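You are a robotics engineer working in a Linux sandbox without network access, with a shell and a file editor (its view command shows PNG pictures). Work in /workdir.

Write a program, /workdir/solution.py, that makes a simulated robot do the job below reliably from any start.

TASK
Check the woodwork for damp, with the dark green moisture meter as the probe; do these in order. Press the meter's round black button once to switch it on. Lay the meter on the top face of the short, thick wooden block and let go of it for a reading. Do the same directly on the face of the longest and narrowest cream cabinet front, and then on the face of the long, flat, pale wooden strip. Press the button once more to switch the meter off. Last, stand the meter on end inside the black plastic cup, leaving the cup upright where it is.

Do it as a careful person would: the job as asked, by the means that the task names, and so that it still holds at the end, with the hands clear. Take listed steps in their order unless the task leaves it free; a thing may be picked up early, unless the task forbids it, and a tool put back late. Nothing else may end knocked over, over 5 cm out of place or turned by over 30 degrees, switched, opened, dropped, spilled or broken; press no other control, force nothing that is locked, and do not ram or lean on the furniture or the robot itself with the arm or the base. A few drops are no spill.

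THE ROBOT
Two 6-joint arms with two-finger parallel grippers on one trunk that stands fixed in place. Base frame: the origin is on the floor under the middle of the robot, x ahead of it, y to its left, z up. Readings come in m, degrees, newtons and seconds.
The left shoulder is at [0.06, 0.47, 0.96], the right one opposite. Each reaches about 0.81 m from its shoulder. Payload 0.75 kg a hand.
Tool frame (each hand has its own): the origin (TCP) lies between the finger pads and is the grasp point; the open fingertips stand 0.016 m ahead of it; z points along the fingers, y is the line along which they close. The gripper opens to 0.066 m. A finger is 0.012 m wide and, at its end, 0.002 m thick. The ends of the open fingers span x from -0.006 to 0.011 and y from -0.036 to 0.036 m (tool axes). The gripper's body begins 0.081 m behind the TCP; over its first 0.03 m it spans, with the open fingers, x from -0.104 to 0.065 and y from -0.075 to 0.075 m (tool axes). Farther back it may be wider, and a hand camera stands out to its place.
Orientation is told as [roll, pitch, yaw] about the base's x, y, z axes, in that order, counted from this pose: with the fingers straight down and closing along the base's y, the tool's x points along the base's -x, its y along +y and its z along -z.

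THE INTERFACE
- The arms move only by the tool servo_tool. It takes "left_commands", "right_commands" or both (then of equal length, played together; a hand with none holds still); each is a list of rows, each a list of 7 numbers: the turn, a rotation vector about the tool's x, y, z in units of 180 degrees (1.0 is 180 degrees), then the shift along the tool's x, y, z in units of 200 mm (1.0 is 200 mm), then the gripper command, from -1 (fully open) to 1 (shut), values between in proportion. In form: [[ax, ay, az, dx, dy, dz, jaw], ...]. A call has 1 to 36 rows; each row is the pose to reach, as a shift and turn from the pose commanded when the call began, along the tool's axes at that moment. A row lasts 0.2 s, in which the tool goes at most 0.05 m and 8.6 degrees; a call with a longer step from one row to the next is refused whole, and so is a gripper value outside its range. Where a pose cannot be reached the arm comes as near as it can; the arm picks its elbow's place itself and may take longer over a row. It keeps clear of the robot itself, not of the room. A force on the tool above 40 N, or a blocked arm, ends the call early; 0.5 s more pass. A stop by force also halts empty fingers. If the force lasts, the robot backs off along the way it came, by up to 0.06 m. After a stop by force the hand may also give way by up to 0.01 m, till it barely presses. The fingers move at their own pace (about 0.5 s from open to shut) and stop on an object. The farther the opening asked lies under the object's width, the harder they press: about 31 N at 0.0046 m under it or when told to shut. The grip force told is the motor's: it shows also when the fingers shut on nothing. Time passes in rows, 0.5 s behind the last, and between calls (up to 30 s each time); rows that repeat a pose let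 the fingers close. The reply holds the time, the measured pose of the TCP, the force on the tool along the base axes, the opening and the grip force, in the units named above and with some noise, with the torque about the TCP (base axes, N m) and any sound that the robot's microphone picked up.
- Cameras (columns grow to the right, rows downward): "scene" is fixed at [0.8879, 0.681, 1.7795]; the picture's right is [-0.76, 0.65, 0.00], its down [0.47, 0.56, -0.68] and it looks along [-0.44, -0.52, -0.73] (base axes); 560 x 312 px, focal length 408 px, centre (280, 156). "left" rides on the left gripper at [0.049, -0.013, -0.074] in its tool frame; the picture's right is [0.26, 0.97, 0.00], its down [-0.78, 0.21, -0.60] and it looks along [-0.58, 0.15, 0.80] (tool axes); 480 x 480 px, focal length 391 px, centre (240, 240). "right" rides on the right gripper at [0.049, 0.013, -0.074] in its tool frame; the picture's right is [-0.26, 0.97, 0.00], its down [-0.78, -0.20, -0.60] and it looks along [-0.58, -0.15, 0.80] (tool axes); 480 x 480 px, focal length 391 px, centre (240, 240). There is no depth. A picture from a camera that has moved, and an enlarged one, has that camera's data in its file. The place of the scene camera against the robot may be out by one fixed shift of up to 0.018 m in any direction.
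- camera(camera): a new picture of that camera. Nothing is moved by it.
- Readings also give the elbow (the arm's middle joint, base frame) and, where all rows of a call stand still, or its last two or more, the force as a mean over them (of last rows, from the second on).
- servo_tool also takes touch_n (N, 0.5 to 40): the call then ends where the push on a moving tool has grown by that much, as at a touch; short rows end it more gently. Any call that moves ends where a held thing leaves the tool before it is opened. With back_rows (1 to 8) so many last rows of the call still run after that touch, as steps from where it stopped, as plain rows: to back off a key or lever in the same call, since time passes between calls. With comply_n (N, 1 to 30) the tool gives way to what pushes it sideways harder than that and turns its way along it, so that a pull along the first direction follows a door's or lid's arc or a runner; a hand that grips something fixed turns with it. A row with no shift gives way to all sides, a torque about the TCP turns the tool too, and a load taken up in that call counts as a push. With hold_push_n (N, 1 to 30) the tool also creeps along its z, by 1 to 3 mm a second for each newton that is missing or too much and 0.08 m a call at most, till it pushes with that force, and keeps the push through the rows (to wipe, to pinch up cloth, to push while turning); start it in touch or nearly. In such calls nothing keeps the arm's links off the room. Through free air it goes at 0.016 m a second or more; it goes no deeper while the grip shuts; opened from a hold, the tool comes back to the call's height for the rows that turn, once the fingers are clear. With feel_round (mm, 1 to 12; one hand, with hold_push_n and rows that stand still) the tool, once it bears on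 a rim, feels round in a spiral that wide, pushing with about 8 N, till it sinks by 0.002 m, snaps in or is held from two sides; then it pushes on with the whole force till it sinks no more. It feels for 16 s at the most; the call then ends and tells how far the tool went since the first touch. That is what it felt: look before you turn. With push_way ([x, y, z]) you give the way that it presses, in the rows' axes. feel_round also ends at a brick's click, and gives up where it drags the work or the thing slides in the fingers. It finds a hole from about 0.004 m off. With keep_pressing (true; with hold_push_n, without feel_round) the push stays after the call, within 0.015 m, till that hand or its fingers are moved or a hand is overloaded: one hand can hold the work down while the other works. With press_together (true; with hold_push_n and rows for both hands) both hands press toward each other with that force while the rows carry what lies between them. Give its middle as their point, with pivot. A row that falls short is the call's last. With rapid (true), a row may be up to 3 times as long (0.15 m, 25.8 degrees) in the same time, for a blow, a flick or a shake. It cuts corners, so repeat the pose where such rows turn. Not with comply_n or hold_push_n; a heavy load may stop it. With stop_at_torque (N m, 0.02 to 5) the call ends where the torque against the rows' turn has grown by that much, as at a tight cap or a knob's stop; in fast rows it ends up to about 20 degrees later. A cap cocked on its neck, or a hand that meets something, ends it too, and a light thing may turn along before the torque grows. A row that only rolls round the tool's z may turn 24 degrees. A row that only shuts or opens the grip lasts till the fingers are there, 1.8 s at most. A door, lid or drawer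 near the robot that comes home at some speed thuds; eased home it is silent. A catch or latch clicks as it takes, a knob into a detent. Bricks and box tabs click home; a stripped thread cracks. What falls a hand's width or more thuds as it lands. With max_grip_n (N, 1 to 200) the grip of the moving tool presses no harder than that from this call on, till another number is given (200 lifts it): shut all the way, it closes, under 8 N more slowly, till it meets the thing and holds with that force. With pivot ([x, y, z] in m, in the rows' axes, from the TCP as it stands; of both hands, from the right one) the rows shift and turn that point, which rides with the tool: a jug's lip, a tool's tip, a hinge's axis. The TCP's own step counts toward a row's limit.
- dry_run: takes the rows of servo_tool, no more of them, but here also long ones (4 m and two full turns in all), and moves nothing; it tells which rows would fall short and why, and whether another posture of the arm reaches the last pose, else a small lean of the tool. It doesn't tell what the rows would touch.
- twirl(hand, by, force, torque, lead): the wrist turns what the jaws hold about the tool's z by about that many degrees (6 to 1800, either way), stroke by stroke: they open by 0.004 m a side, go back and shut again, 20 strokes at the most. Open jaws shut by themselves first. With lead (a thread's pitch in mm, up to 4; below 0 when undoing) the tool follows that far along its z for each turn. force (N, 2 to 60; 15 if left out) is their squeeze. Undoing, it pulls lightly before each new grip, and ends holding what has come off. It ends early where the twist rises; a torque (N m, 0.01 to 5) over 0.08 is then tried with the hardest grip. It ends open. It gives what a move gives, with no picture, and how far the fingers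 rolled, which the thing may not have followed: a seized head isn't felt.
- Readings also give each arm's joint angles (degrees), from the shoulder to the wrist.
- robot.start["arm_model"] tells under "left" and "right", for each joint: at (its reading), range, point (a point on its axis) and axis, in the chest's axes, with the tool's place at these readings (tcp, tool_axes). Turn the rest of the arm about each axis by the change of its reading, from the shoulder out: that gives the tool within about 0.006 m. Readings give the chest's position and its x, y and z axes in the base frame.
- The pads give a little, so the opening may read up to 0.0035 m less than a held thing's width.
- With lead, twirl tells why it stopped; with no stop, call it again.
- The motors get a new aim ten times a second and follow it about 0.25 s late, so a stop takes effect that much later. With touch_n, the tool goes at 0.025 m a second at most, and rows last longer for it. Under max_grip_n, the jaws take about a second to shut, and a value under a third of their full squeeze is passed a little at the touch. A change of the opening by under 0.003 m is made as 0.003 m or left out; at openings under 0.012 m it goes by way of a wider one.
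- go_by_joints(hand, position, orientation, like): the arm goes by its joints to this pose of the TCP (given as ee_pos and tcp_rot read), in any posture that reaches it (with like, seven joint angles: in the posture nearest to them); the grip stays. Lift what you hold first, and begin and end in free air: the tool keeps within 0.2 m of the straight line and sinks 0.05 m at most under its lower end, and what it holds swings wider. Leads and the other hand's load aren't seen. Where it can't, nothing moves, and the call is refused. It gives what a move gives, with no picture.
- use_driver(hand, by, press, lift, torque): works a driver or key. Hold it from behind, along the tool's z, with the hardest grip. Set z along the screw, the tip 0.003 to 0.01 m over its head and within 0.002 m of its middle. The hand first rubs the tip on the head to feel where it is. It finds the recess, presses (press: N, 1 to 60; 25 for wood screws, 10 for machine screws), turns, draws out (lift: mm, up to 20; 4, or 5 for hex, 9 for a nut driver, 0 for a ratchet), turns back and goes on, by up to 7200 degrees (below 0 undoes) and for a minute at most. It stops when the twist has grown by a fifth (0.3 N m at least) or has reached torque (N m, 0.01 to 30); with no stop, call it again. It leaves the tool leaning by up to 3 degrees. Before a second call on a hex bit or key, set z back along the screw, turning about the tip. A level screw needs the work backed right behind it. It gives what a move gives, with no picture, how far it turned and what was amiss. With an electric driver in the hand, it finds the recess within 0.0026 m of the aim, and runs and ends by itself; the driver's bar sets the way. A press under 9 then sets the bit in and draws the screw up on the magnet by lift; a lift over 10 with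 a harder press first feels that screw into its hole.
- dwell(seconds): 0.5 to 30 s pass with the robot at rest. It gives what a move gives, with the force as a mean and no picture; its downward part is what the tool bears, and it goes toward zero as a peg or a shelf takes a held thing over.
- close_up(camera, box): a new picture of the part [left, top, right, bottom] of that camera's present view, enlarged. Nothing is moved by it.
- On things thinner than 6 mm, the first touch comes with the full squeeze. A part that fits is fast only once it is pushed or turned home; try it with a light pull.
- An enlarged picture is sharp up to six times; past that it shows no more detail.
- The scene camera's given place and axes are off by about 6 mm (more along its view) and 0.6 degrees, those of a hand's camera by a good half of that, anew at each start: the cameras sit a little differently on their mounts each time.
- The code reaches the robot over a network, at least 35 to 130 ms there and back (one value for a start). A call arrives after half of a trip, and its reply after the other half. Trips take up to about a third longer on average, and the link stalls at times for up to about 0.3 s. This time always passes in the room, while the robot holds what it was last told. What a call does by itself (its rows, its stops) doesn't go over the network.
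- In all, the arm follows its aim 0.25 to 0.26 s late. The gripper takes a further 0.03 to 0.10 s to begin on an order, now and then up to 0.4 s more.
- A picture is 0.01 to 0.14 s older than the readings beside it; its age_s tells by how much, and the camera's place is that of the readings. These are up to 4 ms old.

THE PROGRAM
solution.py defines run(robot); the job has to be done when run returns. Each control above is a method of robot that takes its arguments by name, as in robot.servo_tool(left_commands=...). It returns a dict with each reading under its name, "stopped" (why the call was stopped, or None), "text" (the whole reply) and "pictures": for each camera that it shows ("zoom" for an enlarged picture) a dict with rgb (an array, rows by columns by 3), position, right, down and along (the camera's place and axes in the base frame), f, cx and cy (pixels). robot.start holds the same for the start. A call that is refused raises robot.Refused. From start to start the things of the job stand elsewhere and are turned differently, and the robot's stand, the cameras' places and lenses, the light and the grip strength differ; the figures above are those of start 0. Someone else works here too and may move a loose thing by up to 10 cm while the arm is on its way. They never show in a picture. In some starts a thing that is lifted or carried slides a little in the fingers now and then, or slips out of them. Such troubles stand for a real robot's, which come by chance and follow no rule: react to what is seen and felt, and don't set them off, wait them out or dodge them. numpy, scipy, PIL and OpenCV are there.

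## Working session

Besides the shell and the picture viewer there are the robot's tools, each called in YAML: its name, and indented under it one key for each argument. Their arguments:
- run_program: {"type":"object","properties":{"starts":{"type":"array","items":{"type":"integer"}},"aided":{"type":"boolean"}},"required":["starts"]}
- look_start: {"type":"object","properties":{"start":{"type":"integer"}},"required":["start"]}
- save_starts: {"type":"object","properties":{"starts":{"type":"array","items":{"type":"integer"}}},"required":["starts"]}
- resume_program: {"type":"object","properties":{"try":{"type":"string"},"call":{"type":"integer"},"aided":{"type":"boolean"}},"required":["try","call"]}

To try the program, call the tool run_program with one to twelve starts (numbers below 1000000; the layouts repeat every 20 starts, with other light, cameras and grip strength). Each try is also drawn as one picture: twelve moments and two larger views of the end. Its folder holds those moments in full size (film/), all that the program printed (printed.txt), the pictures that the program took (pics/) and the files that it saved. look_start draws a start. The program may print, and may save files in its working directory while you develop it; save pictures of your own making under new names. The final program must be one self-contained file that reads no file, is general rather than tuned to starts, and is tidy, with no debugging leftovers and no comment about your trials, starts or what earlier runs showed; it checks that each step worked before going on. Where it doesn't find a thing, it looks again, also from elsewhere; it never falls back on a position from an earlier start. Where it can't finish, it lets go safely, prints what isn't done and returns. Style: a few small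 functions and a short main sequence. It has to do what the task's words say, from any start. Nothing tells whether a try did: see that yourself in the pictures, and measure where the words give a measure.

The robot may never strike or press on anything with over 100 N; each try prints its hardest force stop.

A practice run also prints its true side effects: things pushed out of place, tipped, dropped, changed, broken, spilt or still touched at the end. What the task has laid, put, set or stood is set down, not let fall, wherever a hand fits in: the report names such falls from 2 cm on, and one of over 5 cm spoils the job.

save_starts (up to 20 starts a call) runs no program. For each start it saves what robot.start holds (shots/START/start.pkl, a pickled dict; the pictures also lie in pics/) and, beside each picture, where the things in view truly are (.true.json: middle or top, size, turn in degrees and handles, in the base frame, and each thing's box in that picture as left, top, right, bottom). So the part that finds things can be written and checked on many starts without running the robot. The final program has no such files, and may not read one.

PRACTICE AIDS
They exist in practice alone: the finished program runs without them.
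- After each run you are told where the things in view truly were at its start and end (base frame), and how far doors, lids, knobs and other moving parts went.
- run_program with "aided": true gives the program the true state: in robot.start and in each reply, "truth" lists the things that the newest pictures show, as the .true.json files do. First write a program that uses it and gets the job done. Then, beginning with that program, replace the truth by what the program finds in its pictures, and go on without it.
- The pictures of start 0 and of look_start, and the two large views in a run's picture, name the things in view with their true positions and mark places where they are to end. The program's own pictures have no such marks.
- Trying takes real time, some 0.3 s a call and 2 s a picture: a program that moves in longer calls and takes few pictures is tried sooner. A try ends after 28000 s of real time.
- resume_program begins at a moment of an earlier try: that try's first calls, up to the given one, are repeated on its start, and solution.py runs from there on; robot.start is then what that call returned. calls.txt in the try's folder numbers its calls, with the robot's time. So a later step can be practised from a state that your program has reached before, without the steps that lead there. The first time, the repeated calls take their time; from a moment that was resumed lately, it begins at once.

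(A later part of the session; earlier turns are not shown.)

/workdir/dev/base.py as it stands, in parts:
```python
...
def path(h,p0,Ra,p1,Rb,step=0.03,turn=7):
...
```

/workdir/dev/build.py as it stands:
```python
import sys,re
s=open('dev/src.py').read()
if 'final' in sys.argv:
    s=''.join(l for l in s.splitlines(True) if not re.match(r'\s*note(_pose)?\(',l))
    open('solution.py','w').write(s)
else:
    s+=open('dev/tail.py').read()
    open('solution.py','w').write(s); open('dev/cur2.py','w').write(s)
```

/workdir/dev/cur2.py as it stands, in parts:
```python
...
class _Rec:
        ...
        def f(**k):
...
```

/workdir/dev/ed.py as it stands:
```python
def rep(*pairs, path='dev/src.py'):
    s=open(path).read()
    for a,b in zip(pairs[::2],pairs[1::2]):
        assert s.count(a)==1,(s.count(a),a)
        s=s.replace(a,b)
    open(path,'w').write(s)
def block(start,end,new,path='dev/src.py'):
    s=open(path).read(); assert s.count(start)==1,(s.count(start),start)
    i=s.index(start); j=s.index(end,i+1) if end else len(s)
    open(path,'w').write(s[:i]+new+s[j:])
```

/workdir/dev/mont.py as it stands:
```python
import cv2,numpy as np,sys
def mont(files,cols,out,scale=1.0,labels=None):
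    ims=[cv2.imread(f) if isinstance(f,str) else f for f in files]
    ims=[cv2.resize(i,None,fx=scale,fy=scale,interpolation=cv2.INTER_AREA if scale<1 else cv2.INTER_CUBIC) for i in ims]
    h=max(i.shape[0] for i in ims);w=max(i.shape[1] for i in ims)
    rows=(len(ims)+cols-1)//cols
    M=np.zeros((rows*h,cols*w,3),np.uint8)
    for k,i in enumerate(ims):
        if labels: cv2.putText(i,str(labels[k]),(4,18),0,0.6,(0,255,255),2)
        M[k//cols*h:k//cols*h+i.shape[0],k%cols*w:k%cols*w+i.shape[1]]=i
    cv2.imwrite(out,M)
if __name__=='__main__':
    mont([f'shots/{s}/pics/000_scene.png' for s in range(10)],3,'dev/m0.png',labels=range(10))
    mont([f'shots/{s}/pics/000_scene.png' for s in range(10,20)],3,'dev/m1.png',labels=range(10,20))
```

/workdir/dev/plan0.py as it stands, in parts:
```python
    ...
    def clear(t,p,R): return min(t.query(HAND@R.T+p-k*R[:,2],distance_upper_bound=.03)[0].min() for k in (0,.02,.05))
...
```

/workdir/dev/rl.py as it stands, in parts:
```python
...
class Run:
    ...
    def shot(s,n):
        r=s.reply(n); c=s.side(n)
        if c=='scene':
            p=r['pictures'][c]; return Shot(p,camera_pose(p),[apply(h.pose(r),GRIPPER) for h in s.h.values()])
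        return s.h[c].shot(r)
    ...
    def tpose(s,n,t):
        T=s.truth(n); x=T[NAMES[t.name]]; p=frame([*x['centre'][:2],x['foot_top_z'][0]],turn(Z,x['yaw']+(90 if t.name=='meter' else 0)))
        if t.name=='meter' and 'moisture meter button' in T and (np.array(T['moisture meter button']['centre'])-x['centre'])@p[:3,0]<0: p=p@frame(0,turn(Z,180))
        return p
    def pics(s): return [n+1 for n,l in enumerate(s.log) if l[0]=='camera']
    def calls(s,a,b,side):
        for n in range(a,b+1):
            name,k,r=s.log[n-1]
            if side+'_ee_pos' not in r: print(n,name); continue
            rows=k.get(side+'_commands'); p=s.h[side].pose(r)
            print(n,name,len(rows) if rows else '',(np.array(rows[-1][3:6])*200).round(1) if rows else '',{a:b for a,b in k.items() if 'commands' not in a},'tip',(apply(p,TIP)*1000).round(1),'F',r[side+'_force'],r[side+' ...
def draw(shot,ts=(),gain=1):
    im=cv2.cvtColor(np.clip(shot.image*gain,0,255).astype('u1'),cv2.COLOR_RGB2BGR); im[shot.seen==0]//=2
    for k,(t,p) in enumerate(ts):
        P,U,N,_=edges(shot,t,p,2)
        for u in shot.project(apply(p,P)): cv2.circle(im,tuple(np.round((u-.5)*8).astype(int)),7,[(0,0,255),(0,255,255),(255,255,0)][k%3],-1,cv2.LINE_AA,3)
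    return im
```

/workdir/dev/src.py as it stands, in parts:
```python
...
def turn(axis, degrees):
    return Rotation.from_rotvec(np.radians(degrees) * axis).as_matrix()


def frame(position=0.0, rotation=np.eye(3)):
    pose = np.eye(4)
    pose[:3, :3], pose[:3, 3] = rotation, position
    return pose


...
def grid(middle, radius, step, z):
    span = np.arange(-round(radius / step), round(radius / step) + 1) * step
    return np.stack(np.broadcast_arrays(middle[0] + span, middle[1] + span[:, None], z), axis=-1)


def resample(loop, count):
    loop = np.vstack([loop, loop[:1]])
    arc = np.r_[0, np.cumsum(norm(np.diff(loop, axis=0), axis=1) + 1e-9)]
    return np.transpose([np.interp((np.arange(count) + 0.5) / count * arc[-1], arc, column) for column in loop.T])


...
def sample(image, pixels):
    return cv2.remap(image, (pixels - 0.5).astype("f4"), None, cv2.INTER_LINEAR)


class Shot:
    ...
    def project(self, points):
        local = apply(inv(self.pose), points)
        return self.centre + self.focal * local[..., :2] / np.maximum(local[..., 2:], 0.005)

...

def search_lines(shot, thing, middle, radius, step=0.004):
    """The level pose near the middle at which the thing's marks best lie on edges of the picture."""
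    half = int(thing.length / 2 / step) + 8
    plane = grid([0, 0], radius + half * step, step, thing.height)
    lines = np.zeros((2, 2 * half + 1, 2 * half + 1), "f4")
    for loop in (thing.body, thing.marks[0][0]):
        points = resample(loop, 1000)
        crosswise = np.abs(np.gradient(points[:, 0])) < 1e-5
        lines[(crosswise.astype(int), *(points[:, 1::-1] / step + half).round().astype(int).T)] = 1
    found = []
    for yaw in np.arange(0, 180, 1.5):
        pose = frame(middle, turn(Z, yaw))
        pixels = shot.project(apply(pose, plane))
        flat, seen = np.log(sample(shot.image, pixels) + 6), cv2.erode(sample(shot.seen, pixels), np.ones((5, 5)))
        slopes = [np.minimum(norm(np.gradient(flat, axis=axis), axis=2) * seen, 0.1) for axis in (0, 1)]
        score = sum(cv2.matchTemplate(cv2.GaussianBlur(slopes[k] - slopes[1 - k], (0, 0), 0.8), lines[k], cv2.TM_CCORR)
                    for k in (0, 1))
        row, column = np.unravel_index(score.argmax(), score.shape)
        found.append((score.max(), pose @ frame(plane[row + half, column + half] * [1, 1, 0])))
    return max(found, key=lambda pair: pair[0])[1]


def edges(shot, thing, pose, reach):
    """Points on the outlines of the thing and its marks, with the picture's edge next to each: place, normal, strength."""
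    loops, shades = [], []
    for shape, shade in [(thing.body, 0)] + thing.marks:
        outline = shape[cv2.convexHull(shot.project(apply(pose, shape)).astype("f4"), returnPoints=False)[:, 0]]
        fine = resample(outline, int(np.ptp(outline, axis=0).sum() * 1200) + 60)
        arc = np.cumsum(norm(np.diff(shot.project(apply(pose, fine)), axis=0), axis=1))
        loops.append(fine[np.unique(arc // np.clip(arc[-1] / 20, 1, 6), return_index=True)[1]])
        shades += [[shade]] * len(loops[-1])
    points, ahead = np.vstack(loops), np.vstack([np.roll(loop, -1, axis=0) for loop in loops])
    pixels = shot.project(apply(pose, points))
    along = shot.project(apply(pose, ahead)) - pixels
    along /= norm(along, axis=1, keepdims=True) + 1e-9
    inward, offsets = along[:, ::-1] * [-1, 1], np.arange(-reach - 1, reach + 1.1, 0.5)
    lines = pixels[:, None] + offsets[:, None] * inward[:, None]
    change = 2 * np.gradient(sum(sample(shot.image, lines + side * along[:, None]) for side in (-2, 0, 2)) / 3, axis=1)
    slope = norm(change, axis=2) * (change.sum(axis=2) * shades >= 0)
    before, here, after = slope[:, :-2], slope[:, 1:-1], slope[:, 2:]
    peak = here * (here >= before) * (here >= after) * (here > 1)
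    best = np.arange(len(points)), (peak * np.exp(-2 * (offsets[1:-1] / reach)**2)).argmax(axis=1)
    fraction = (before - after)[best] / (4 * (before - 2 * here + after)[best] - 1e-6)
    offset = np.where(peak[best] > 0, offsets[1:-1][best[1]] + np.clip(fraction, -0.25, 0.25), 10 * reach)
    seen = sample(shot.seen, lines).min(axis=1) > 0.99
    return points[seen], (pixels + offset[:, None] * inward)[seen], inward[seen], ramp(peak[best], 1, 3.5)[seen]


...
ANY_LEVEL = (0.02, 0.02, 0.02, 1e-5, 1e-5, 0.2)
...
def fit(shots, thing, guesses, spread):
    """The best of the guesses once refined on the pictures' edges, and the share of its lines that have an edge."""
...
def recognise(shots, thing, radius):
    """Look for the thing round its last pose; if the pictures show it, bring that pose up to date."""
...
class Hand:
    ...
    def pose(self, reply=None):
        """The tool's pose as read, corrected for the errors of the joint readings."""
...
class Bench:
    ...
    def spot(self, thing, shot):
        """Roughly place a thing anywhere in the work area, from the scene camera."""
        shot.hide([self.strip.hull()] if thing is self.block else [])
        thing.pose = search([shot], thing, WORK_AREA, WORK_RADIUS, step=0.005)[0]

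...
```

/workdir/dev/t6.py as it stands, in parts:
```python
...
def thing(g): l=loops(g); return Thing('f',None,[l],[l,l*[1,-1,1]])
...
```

```bash
cd /workdir; awk -F'[][ ]' '$2>=98 && $2<=146' runs/021_start112/notes.txt | cut -c1-170; python3 - <<'E'
import sys; sys.path.insert(0,'dev')
from rl import *
r=Run('021_start112')
for n in range(112,142):
    t=[x for x in r.log[n-1][2].get('truth') or [] if x['name']=='moisture meter']
    print((t[0]['centre'],t[0]['yaw'],t[0]['tilt']) if t else None,end=' '); r.calls(n,n,'right')
E
```

```text
[100 192s] rec meter [0.55]
[100 192s]     meter q 0.80 at [ 0.708 -0.332  0.907] yaw -12 err [-3.6  1.3 -2. ] -0.2 tilt 0
[100 192s] plan right cabinet front 79.0 lean 32 tip [0.    0.    0.009] posture [  0.41  28.72  28.96 -48.12]
[103 197s]     meter q 0.81 at [ 0.708 -0.332  0.907] yaw -12 err [-4.   0.8 -2.5] 0.0 tilt 0
[107 203s] sink -9 [ 0.8 -1.1  1.8] [17.1, 5.4, 4.5]
[114 217s] hold 0.97 [-1.5  0.   1.3] [0.1 0.4 0.5]
[114 217s]     meter q 0.97 at [0.25  0.001 0.925] yaw 89 err [-3.7  3.6 -2.3] 0.9 tilt 2
[121 227s] sink 3 [-0.3  1.5 -6.9] [0.5, 3.1, 6.3]
[122 230s] heard click, thud, click, click
[128 238s]     meter q 0.31 at [ 0.244 -0.011  0.854] yaw 83 err [-300.9  -64.4  833.6] 5.0 tilt 173
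[131 245s] rec meter [-0.04]
[131 245s] rec meter [-0.04 -0.04 -0.04 -0.04 -0.04]
[134 248s] rec meter [-0.04]
[134 248s] rec meter [-0.04 -0.04 -0.04 -0.04 -0.04]
[141 264s] rec meter [-0.04]
[141 264s] rec meter [-0.04 -0.04 -0.04 -0.04 -0.04]
[144 269s] MISHAP the meter is out of reach
[146 273s] MISHAP the meter is out of reach
([0.253, -0.003, 0.929], 179.0, 2) 112 servo_tool 4 [38.2 12.2 62.2] {} tip [250.2   3.4 923.4] F [0.4, 1.9, 6.2] 0.0544  
([0.254, -0.003, 0.927], 178.0, 2) 113 dwell   {'seconds': 0.5} tip [250.4   2.9 921.3] F [-1.7, -1.3, 4.6] 0.0544  
([0.254, -0.003, 0.927], 178.0, 2) 114 camera
([0.253, -0.006, 0.917], 178.0, 1) 115 servo_tool 4 [8.1 2.6 8.9] {} tip [250.   -0.1 911.1] F [1.0, 2.4, 5.1] 0.0544  
([0.251, -0.006, 0.905], 178.0, 1) 116 servo_tool 4 [ 5.7  2.3 10.5] {} tip [247.9   0.3 899.2] F [1.0, 1.6, 5.6] 0.0544  
([0.251, -0.005, 0.894], 178.0, 1) 117 servo_tool 4 [ 5.9  0.2 10.5] {} tip [247.8   1.1 888.2] F [1.4, 2.0, 6.2] 0.0544  
([0.252, -0.004, 0.881], 178.0, 1) 118 servo_tool 4 [ 6.6  0.1 10. ] {} tip [248.4   1.7 875.2] F [2.1, 2.3, 5.8] 0.0544  
([0.252, -0.004, 0.877], 178.0, 1) 119 servo_tool 2 [2.7 0.2 4.2] {} tip [248.3   2.2 870.9] F [1.4, 1.9, 4.9] 0.0544  
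([0.252, -0.003, 0.871], 178.0, 1) 120 servo_tool 2 [2.7 0.2 4.2] {} tip [248.1   2.4 865.6] F [0.8, 2.3, 6.0] 0.0544  
([0.252, -0.004, 0.867], 178.0, 1) 121 servo_tool 2 [2.7 0.2 4.2] {} tip [247.8   2.4 861. ] F [0.5, 3.1, 6.3] 0.0544  
([0.545, 0.053, 0.02], 78.0, 173) 122 servo_tool 5 [0. 0. 0.] {} tip [248.    2.2 860.9] F [1.8, 1.6, 0.2] 0.066  click, thud, click, click
([0.545, 0.053, 0.02], 78.0, 173) 123 servo_tool 4 [-13.3  -0.8 -21.1] {} tip [245.1  -3.4 862.8] F [0.2, -0.5, -10.8] 0.066  
([0.545, 0.053, 0.02], 78.0, 173) 124 servo_tool 3 [-15.9  -2.9 -17.3] {} tip [246.9   1.  885.1] F [-0.5, 0.4, -10.6] 0.066  
([0.545, 0.053, 0.02], 78.0, 173) 125 servo_tool 7 [ 12.1  -2.9 -68.8] {} tip [247.6 -40.4 945.6] F [7.5, 14.1, -2.4] 0.066  
([0.545, 0.053, 0.02], 78.0, 173) 126 dwell   {'seconds': 2} tip [247.1 -41.3 945.7] F [7.8, 13.6, -2.5] 0.066  
([0.545, 0.053, 0.02], 78.0, 173) 127 dwell   {'seconds': 0.5} tip [247.1 -41.5 945.7] F [5.6, 12.4, -3.7] 0.066  
([0.545, 0.053, 0.02], 78.0, 173) 128 camera
([0.545, 0.053, 0.02], 78.0, 173) 129 servo_tool 24 [-60.8   6.4 -42.2] {} tip [ 246.   -32.6 1021.3] F [-1.2, -21.7, -6.7] 0.066  
([0.545, 0.053, 0.02], 78.0, 173) 130 dwell   {'seconds': 0.5} tip [ 246.   -32.5 1021.5] F [-1.9, -21.8, -6.3] 0.066  
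([0.545, 0.053, 0.02], 78.0, 173) 131 camera
([0.545, 0.053, 0.02], 78.0, 173) 132 servo_tool 3 [ 47.1  -1.  -60.5] {} tip [ 244.8  -29.2 1097.3] F [-1.9, -23.6, -11.9] 0.066  
([0.545, 0.053, 0.02], 78.0, 173) 133 dwell   {'seconds': 0.5} tip [ 244.8  -28.9 1098.5] F [-1.4, -23.8, -11.0] 0.066  
([0.545, 0.053, 0.02], 78.0, 173) 134 camera
([0.545, 0.053, 0.02], 78.0, 173) 135 servo_tool 33 [163.6 412.7  53.2] {} tip [ 241.1 -452.4 1140. ] F [-7.3, 1.3, -11.5] 0.066  
([0.545, 0.053, 0.02], 78.0, 173) 136 servo_tool 2 [ -5.5 -16.2   3.6] {} tip [ 245.1 -470.1 1135.4] F [-8.3, -1.4, -11.2] 0.066  
([0.545, 0.053, 0.02], 78.0, 173) 137 camera
([0.545, 0.053, 0.02], 78.0, 173) 138 servo_tool 16 [-373.3  273.2   72.6] {} tip [ 651.4 -237.  1063.9] F [-24.8, -4.9, -5.4] 0.066  
([0.545, 0.053, 0.02], 78.0, 173) 139 servo_tool 1 [13.9  1.1  8.5] {} tip [ 651.6 -220.6 1069.4] F [-27.3, -4.3, -6.7] 0.066  
([0.545, 0.053, 0.02], 78.0, 173) 140 dwell   {'seconds': 0.5} tip [ 651.6 -220.3 1069.7] F [-23.7, -4.3, -6.1] 0.066  
([0.545, 0.053, 0.02], 78.0, 173) 141 camera
```

View /workdir/runs/021_start112/film.png

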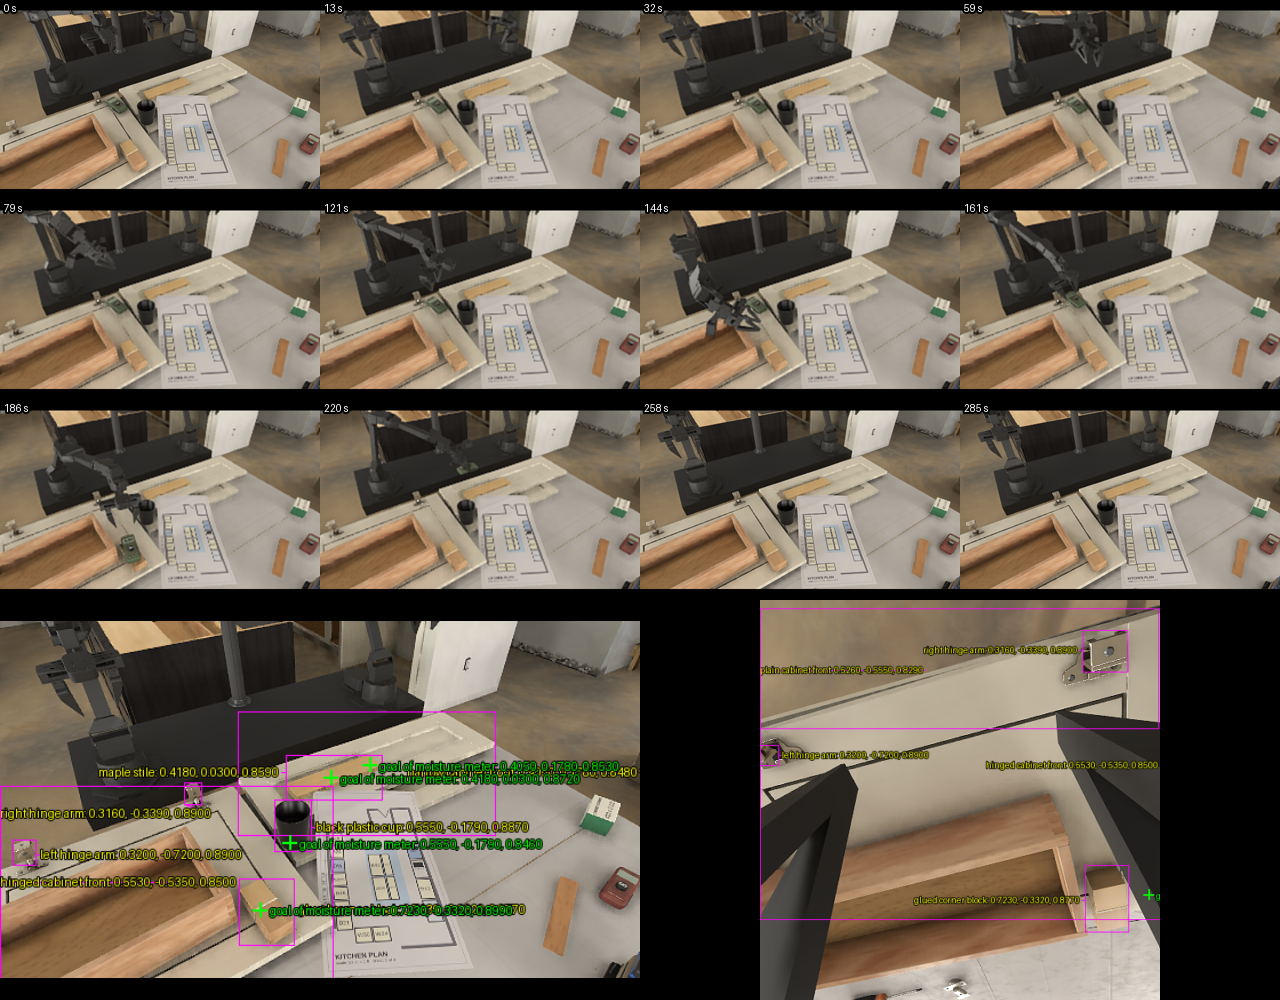

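```bash
cd /workdir; grep -H "cabinet front q" runs/01[238]*/notes.txt runs/02*/notes.txt | sed -E 's/runs\///; s/\/notes.txt//; s/\[[0-9]+ [0-9]+s\] +cabinet front//; s/ at .*err//; s/tilt.*//' | paste - - | column -t | cut -c1-150
```

```text
bash: column: command not found
```

```bash
cd /workdir; grep -H "cabinet front q" runs/01[238]*/notes.txt runs/02*/notes.txt | sed -E 's/runs\/...//; s/_start//; s/\/notes.txt//; s/\[[0-9]+ [0-9]+s\] +cabinet front//; s/ at .*err//; s/tilt.*//' | tr -s ' ' | paste - - - | cut -c1-150
python3 - <<'E'
import sys; sys.path.insert(0,'dev')
from rl import *
r=Run('021_start112'); b=r.b; ps=r.pics(); print(ps[:9])
ov=r.shot(ps[0]); b.spot(b.strip,ov); g=search_lines(ov,b.front,b.strip.pose[:3,3]-.011*Z,.25); tp=r.tpose(40,b.front)
print(g[:3,3],tp[:3,3])
im=draw(ov,[(b.front,g),(b.front,tp)]); cv2.imwrite('dev/o.png',cv2.resize(im[40:220,150:480],None,fx=3,fy=3,interpolation=cv2.INTER_CUBIC))
E
```

```text
23: q 0.86 [-1. -1.6 3. ] 0.1 	35: q 0.76 [ 0.3 -3.5 -1.4] 0.5 	42: q 0.78 [-2. -2.8 2.2] 0.1 
44: q 0.86 [ 1.4 2.1 -0.6] 0.4 	49: q 0.77 [-3.9 -2.1 1.5] 0.4 	50: q 0.75 [ 6.6 -11.7 0.5] 0.0 
52: q 0.86 [ 0. -2.3 1.2] 0.2 	59: q 0.70 [-9.4 -3.9 0.1] 0.6 	42: q 0.68 [-7.2 5.6 5.2] 0.7 
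50: q 0.76 [ 6.4 -12.7 1. ] 0.3 	52: q 0.87 [-0.3 -2.4 1.3] 0.4 	55: q 0.59 [ 5.6 -2.2 -2.8] 0.0 
59: q 0.65 [-7.7 2. 0.4] 0.3 	63: q 0.85 [-1.8 -2. 2.7] 0.4 	61: q 0.75 [ -7.5 -22.8 1.1] -0.3 
65: q 0.77 [ 1.6 -3.9 -1.1] 0.3 	66: q 0.88 [-0.6 -3.2 0.5] 0.2 	67: q 0.79 [-2.3 -2.8 1.2] 0.2 
68: q 0.83 [ 2.6 2.1 -1.9] 0.7 	71: q 0.49 [ 8.2 1.9 -1. ] -0.8 	73: q 0.88 [3.6 1.7 2.6] 0.7 
74: q 0.78 [-8.4 -4.9 2.8] 0.4 	76: q 0.84 [-2.9 -3.9 0.2] 0.8 	77: q 0.81 [-1.3 -4.9 0.6] 0.8 
78: q 0.84 [ 0.6 -1.3 0.5] 0.4 	79: q 0.73 [-10.9 -3.3 2. ] 0.5 	80: q 0.78 [-0.9 -2.1 -1.8] 0.1 
83: q 0.84 [-0. -1.6 3. ] -0.1 	84: q 0.71 [ 3. -18.6 -0.9] 0.2 	89: q 0.74 [-4.7 -2.3 1. ] 0.7 
90: q 0.78 [ 8.2 -1.9 -1.6] 0.6 	92: q 0.82 [ 2. -3.9 0.6] -0.0 	100: q 0.65 [ 0.3 -5.9 -2.7] 0.7 
102: q 0.85 [-1.5 -0.2 2.3] -0.2 	103: q 0.85 [-0.9 -2. 1.8] 0.1 	104: q 0.86 [ 2.3 -2. -1.3] 0.5 
105: q 0.87 [-0.7 -2.6 -0.3] 0.8 	107: q 0.73 [-0.7 0.2 0.9] 0.1 	109: q 0.82 [-4.5 -2.9 0.8] 0.8 
110: q 0.71 [ 8.7 -0.6 -1.6] 0.2 	112: q 0.57 [-65.3 -1.4 0.8] 0.7 	115: q 0.84 [-0. -5.7 -1.4] 0.6 
117: q 0.89 [ 1.3 -1.9 1. ] -0.1 	119: q 0.66 [-11. -5.1 1.7] 0.6 	
[3, 6, 9, 12, 15, 18, 21, 24, 29]
[0.39198301 0.19726204 0.839     ] [0.405 0.178 0.839]
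```

View /workdir/dev/o.png

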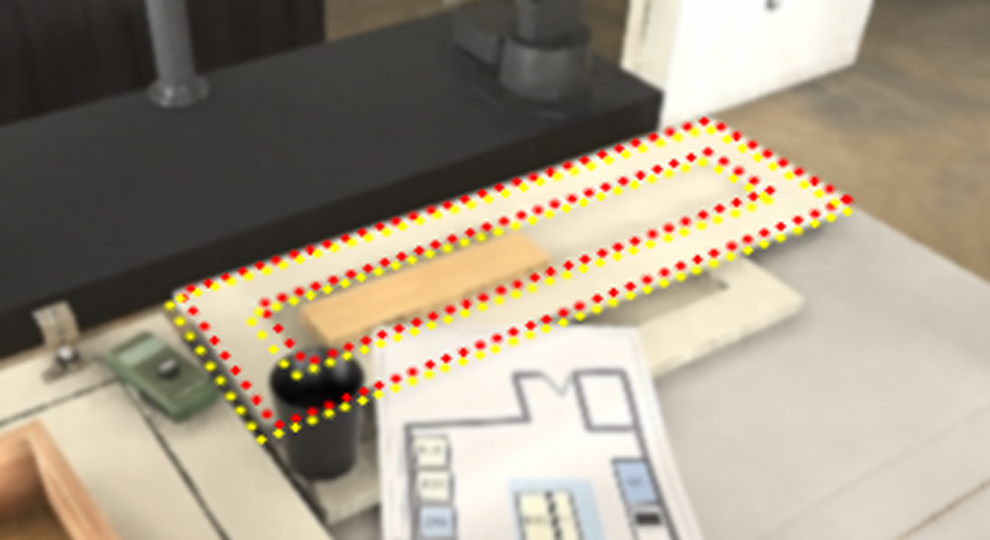

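```bash
cd /workdir; head -8 runs/021_start112/notes.txt | cut -c1-170; cat > dev/t22.py <<'E'
import sys; sys.path.insert(0,'dev')
from rl import *
def prep(nm):
    r=Run(nm); b=r.b; ps=r.pics(); ov=r.shot(ps[0]); b.spot(b.strip,ov); s0=b.strip.pose.copy()
    g=search_lines(ov,b.front,s0[:3,3]-.011*Z,.25); shots=[r.shot(n) for n in ps[1:8]]
    recognise(shots,b.strip,.1)
    return r,b,ov,s0,g,shots,r.tpose(40,b.front)
if __name__=='__main__':
    r,b,ov,s0,g,shots,tp=prep('021_start112')
    print(s0[:3,3],b.strip.pose[:3,3],g[:3,3],tp[:3,3])
    g2=frame(b.strip.pose[:3,3]-s0[:3,3])@g
    for side in (0,-1,1):
        p,q=fit(shots,b.front,[g2@frame(.008*side*Y)],ANY_LEVEL); print(side,(p-tp)[:3,3].round(3),round(q,2))
    print(fit(shots,b.front,[tp],ANY_LEVEL))
    mont([draw(s,[(b.front,tp)]) for s in shots]+[cv2.resize(draw(ov,[(b.strip,s0)])[20:260,120:360],(480,480))],4,'dev/o.png',.8)
E
python3 dev/t22.py
```

```text
[0 0s] == finding the things
[24 39s] cal left 183 [  9.  -1.   2. -25.  -7.  22.  -1.   1.  -0.]
[24 39s] rec strip [0.82]
[24 39s]     strip q 0.86 at [0.419 0.028 0.859] yaw -91 err [ 0.9 -2.1  0.4] -0.2 tilt 0
[24 39s]     cabinet front q 0.57 at [0.34  0.177 0.849] yaw 89 err [-65.3  -1.4   0.8] 0.7 tilt 0
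[47 87s] cal right 427 [-26.   4.  -8.  70.  36. -73.  -1.   0.  -0.]
[47 87s] rec meter [0.58]
[47 87s]     meter q 0.62 at [ 0.403 -0.27   0.864] yaw 14 err [-6.2  3.4 -7.3] 0.9 tilt 0
[0.4   0.045 0.85 ] [0.41890149 0.02789156 0.84988554] [0.39198301 0.19726204 0.839     ] [0.405 0.178 0.839]
0 [ 0.001 -0.003  0.   ] 0.72
-1 [ 0.011 -0.004 -0.   ] 0.44
1 [ 0.001 -0.004 -0.   ] 0.76
(array([[ 0.02888861, -0.99958264, -0.00000023,  0.40575669],
       [ 0.99958264,  0.02888861,  0.00000025,  0.1744628 ],
       [-0.00000025, -0.00000024,  1.        ,  0.83878178],
       [ 0.        ,  0.        ,  0.        ,  1.        ]]), np.float32(0.76036304))
```

View /workdir/dev/o.png

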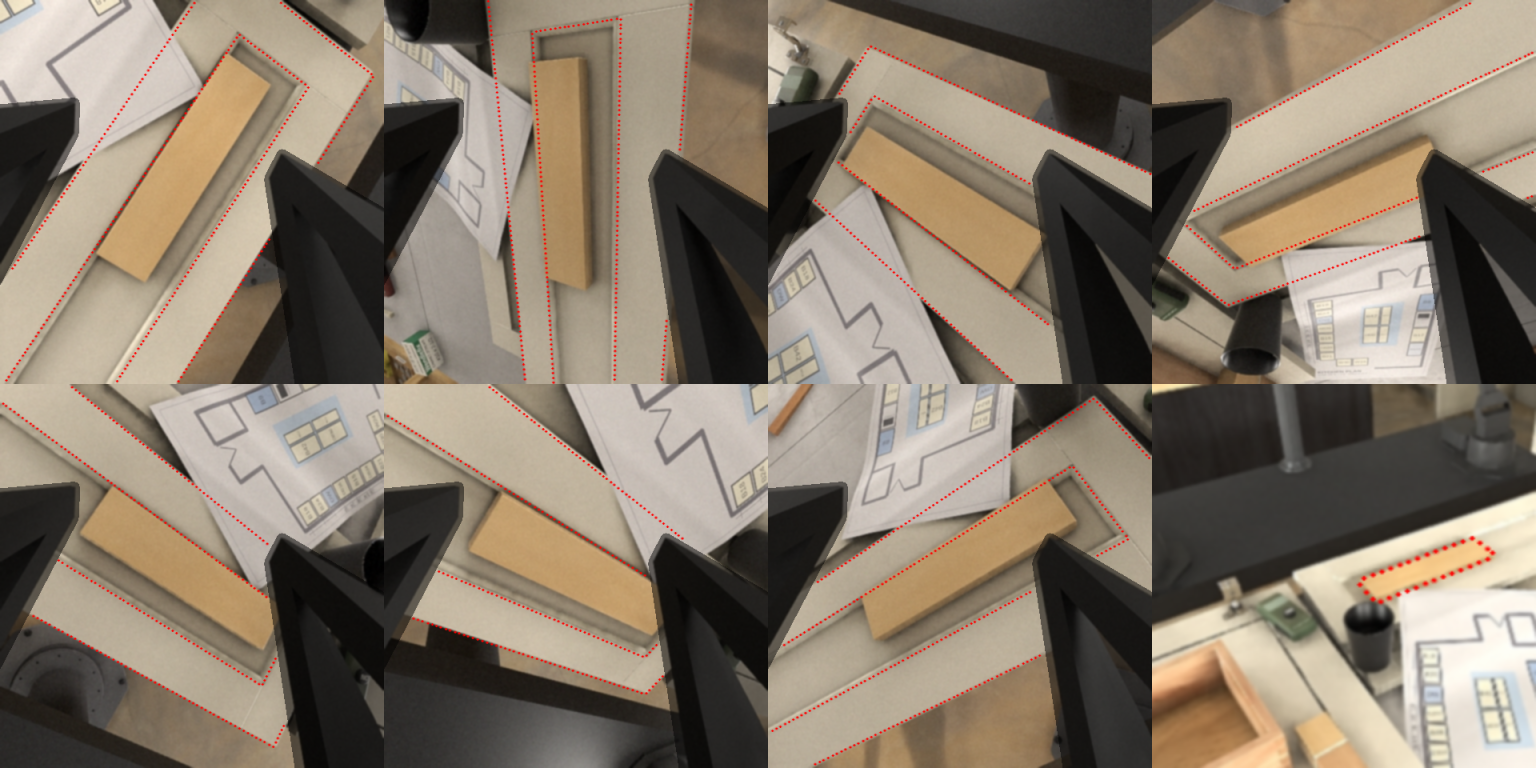

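```bash
cd /workdir; python3 - <<'E'
import sys; sys.path.insert(0,'dev')
from ed import *
block('def search_lines(','def edges(','''def search_lines(shots, thing, middle, radius, step=0.004):
    """The level pose near the middle at which the thing's outline and marks best lie along edges of the pictures."""
    half = int(norm(thing.body, axis=1).max() / step) + 2
    plane = grid(middle, radius + half * step, step, middle[2] + thing.height)
    views, grain = 1, 0  # directions are complex numbers with the angle doubled, so that opposite ones are alike
    for shot in shots:
        pixels = shot.project(plane)
        along_y, along_x = np.gradient(np.log(sample(shot.image, pixels) + 6), axis=(0, 1))
        slope, seen = ((along_x + 1j * along_y)**2).sum(axis=2), cv2.erode(sample(shot.seen, pixels), np.ones((5, 5)))
        views, grain = views + seen, grain + seen * np.exp(1j * np.angle(slope)) * np.minimum(np.abs(slope)**0.5, 0.1)
    grain = cv2.GaussianBlur(np.dstack([grain.real / views, grain.imag / views]).astype("f4"), (0, 0), 0.8)
    found = []
    for yaw in range(180):
        lines = np.zeros((2 * half + 1, 2 * half + 1, 2), "f4")
        for loop in (thing.body, thing.marks[0][0]):
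            x, y, _ = turn(Z, yaw) @ resample(loop, 1000).T / step + half + 0.5
            across = -np.exp(2j * np.angle(np.gradient(x + 1j * y)))
            lines[y.astype(int), x.astype(int)] = np.c_[across.real, across.imag]
        score = cv2.matchTemplate(grain, lines / np.abs(lines).any(axis=2).sum(), cv2.TM_CCORR)
        row, column = np.unravel_index(score.argmax(), score.shape)
        found.append((score.max(), frame([*plane[row + half, column + half, :2], middle[2]], turn(Z, yaw))))
        note_score(score, plane[half:-half, half:-half], yaw)
    return max(found, key=lambda pair: pair[0])[1]


''')
E
python3 dev/build.py
cat > dev/t22.py <<'E'
import sys; sys.path.insert(0,'dev')
from rl import *
from multiprocessing import Pool
cv2.setNumThreads(1)
def one(nm):
    S=[]; cur2.note_score=lambda s,p,y: S.append((s,p,y))
    r=Run(nm); b=r.b; ps=r.pics(); ov=r.shot(ps[0]); b.spot(b.strip,ov); s0=b.strip.pose.copy()
    shots=[r.shot(n) for n in ps[1:8]]; recognise(shots,b.strip,.1); tp=r.tpose(40,b.front)
    ov.pose=frame((b.strip.pose-s0)[:3,3])@ov.pose; out=nm
    for use in (shots+[ov],shots):
        S.clear(); t0=time.time(); g=search_lines(use,b.front,b.strip.pose[:3,3]-.011*Z,.25); dt=time.time()-t0
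        near=max(s[norm(p[...,:2]-tp[:2,3],axis=2)<.025].max() for s,p,y in S); far=max(s[norm(p[...,:2]-tp[:2,3],axis=2)>.04].max() for s,p,y in S)
        p,q=fit(shots,b.front,[g],ANY_LEVEL)
        out+=f" | {((g-tp)[:2,3]*1000).round()} r{far/near:.2f} fit {((p-tp)[:3,3]*1000).round()} {q:.2f}"
    return out
if __name__=='__main__':
    names=[f[5:] for a in sys.argv[1:] for f in sorted(glob.glob(f'runs/{a}*'))]
    with Pool(4) as P:
        for o in P.imap(one,names): print(o[9:])
E
nproc; time python3 dev/t22.py 018 021
```

```text
2multiprocessing.pool.RemoteTraceback: 
"""
Traceback (most recent call last):
  File "/workdir/dev/t22.py", line 11, in one
    S.clear(); t0=time.time(); g=search_lines(use,b.front,b.strip.pose[:3,3]-.011*Z,.25); dt=time.time()-t0
                                 ~~~~~~~~~~~~^^^^^^^^^^^^^^^^^^^^^^^^^^^^^^^^^^^^^^^^^^^
  File "/workdir/dev/cur2.py", line 234, in search_lines
    score = cv2.matchTemplate(grain, lines / np.abs(lines).any(axis=2).sum(), cv2.TM_CCORR)
cv2.error: OpenCV(4.12.0) /io/opencv/modules/imgproc/src/templmatch.cpp:1168: error: (-215:Assertion failed) (depth == CV_8U || depth == CV_32F) && type == _templ.type() && _img.dims() <= 2 in function 'matchTemplate'

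"""

The above exception was the direct cause of the following exception:

Traceback (most recent call last):
  File "/workdir/dev/t22.py", line 19, in <module>
    for o in P.imap(one,names): print(o[9:])
             ~~~~~~^^^^^^^^^^^
cv2.error: OpenCV(4.12.0) /io/opencv/modules/imgproc/src/templmatch.cpp:1168: error: (-215:Assertion failed) (depth == CV_8U || depth == CV_32F) && type == _templ.type() && _img.dims() <= 2 in function 'matchTemplate'


real	0m4.758s
user	0m8.720s
sys	0m0.399s
```

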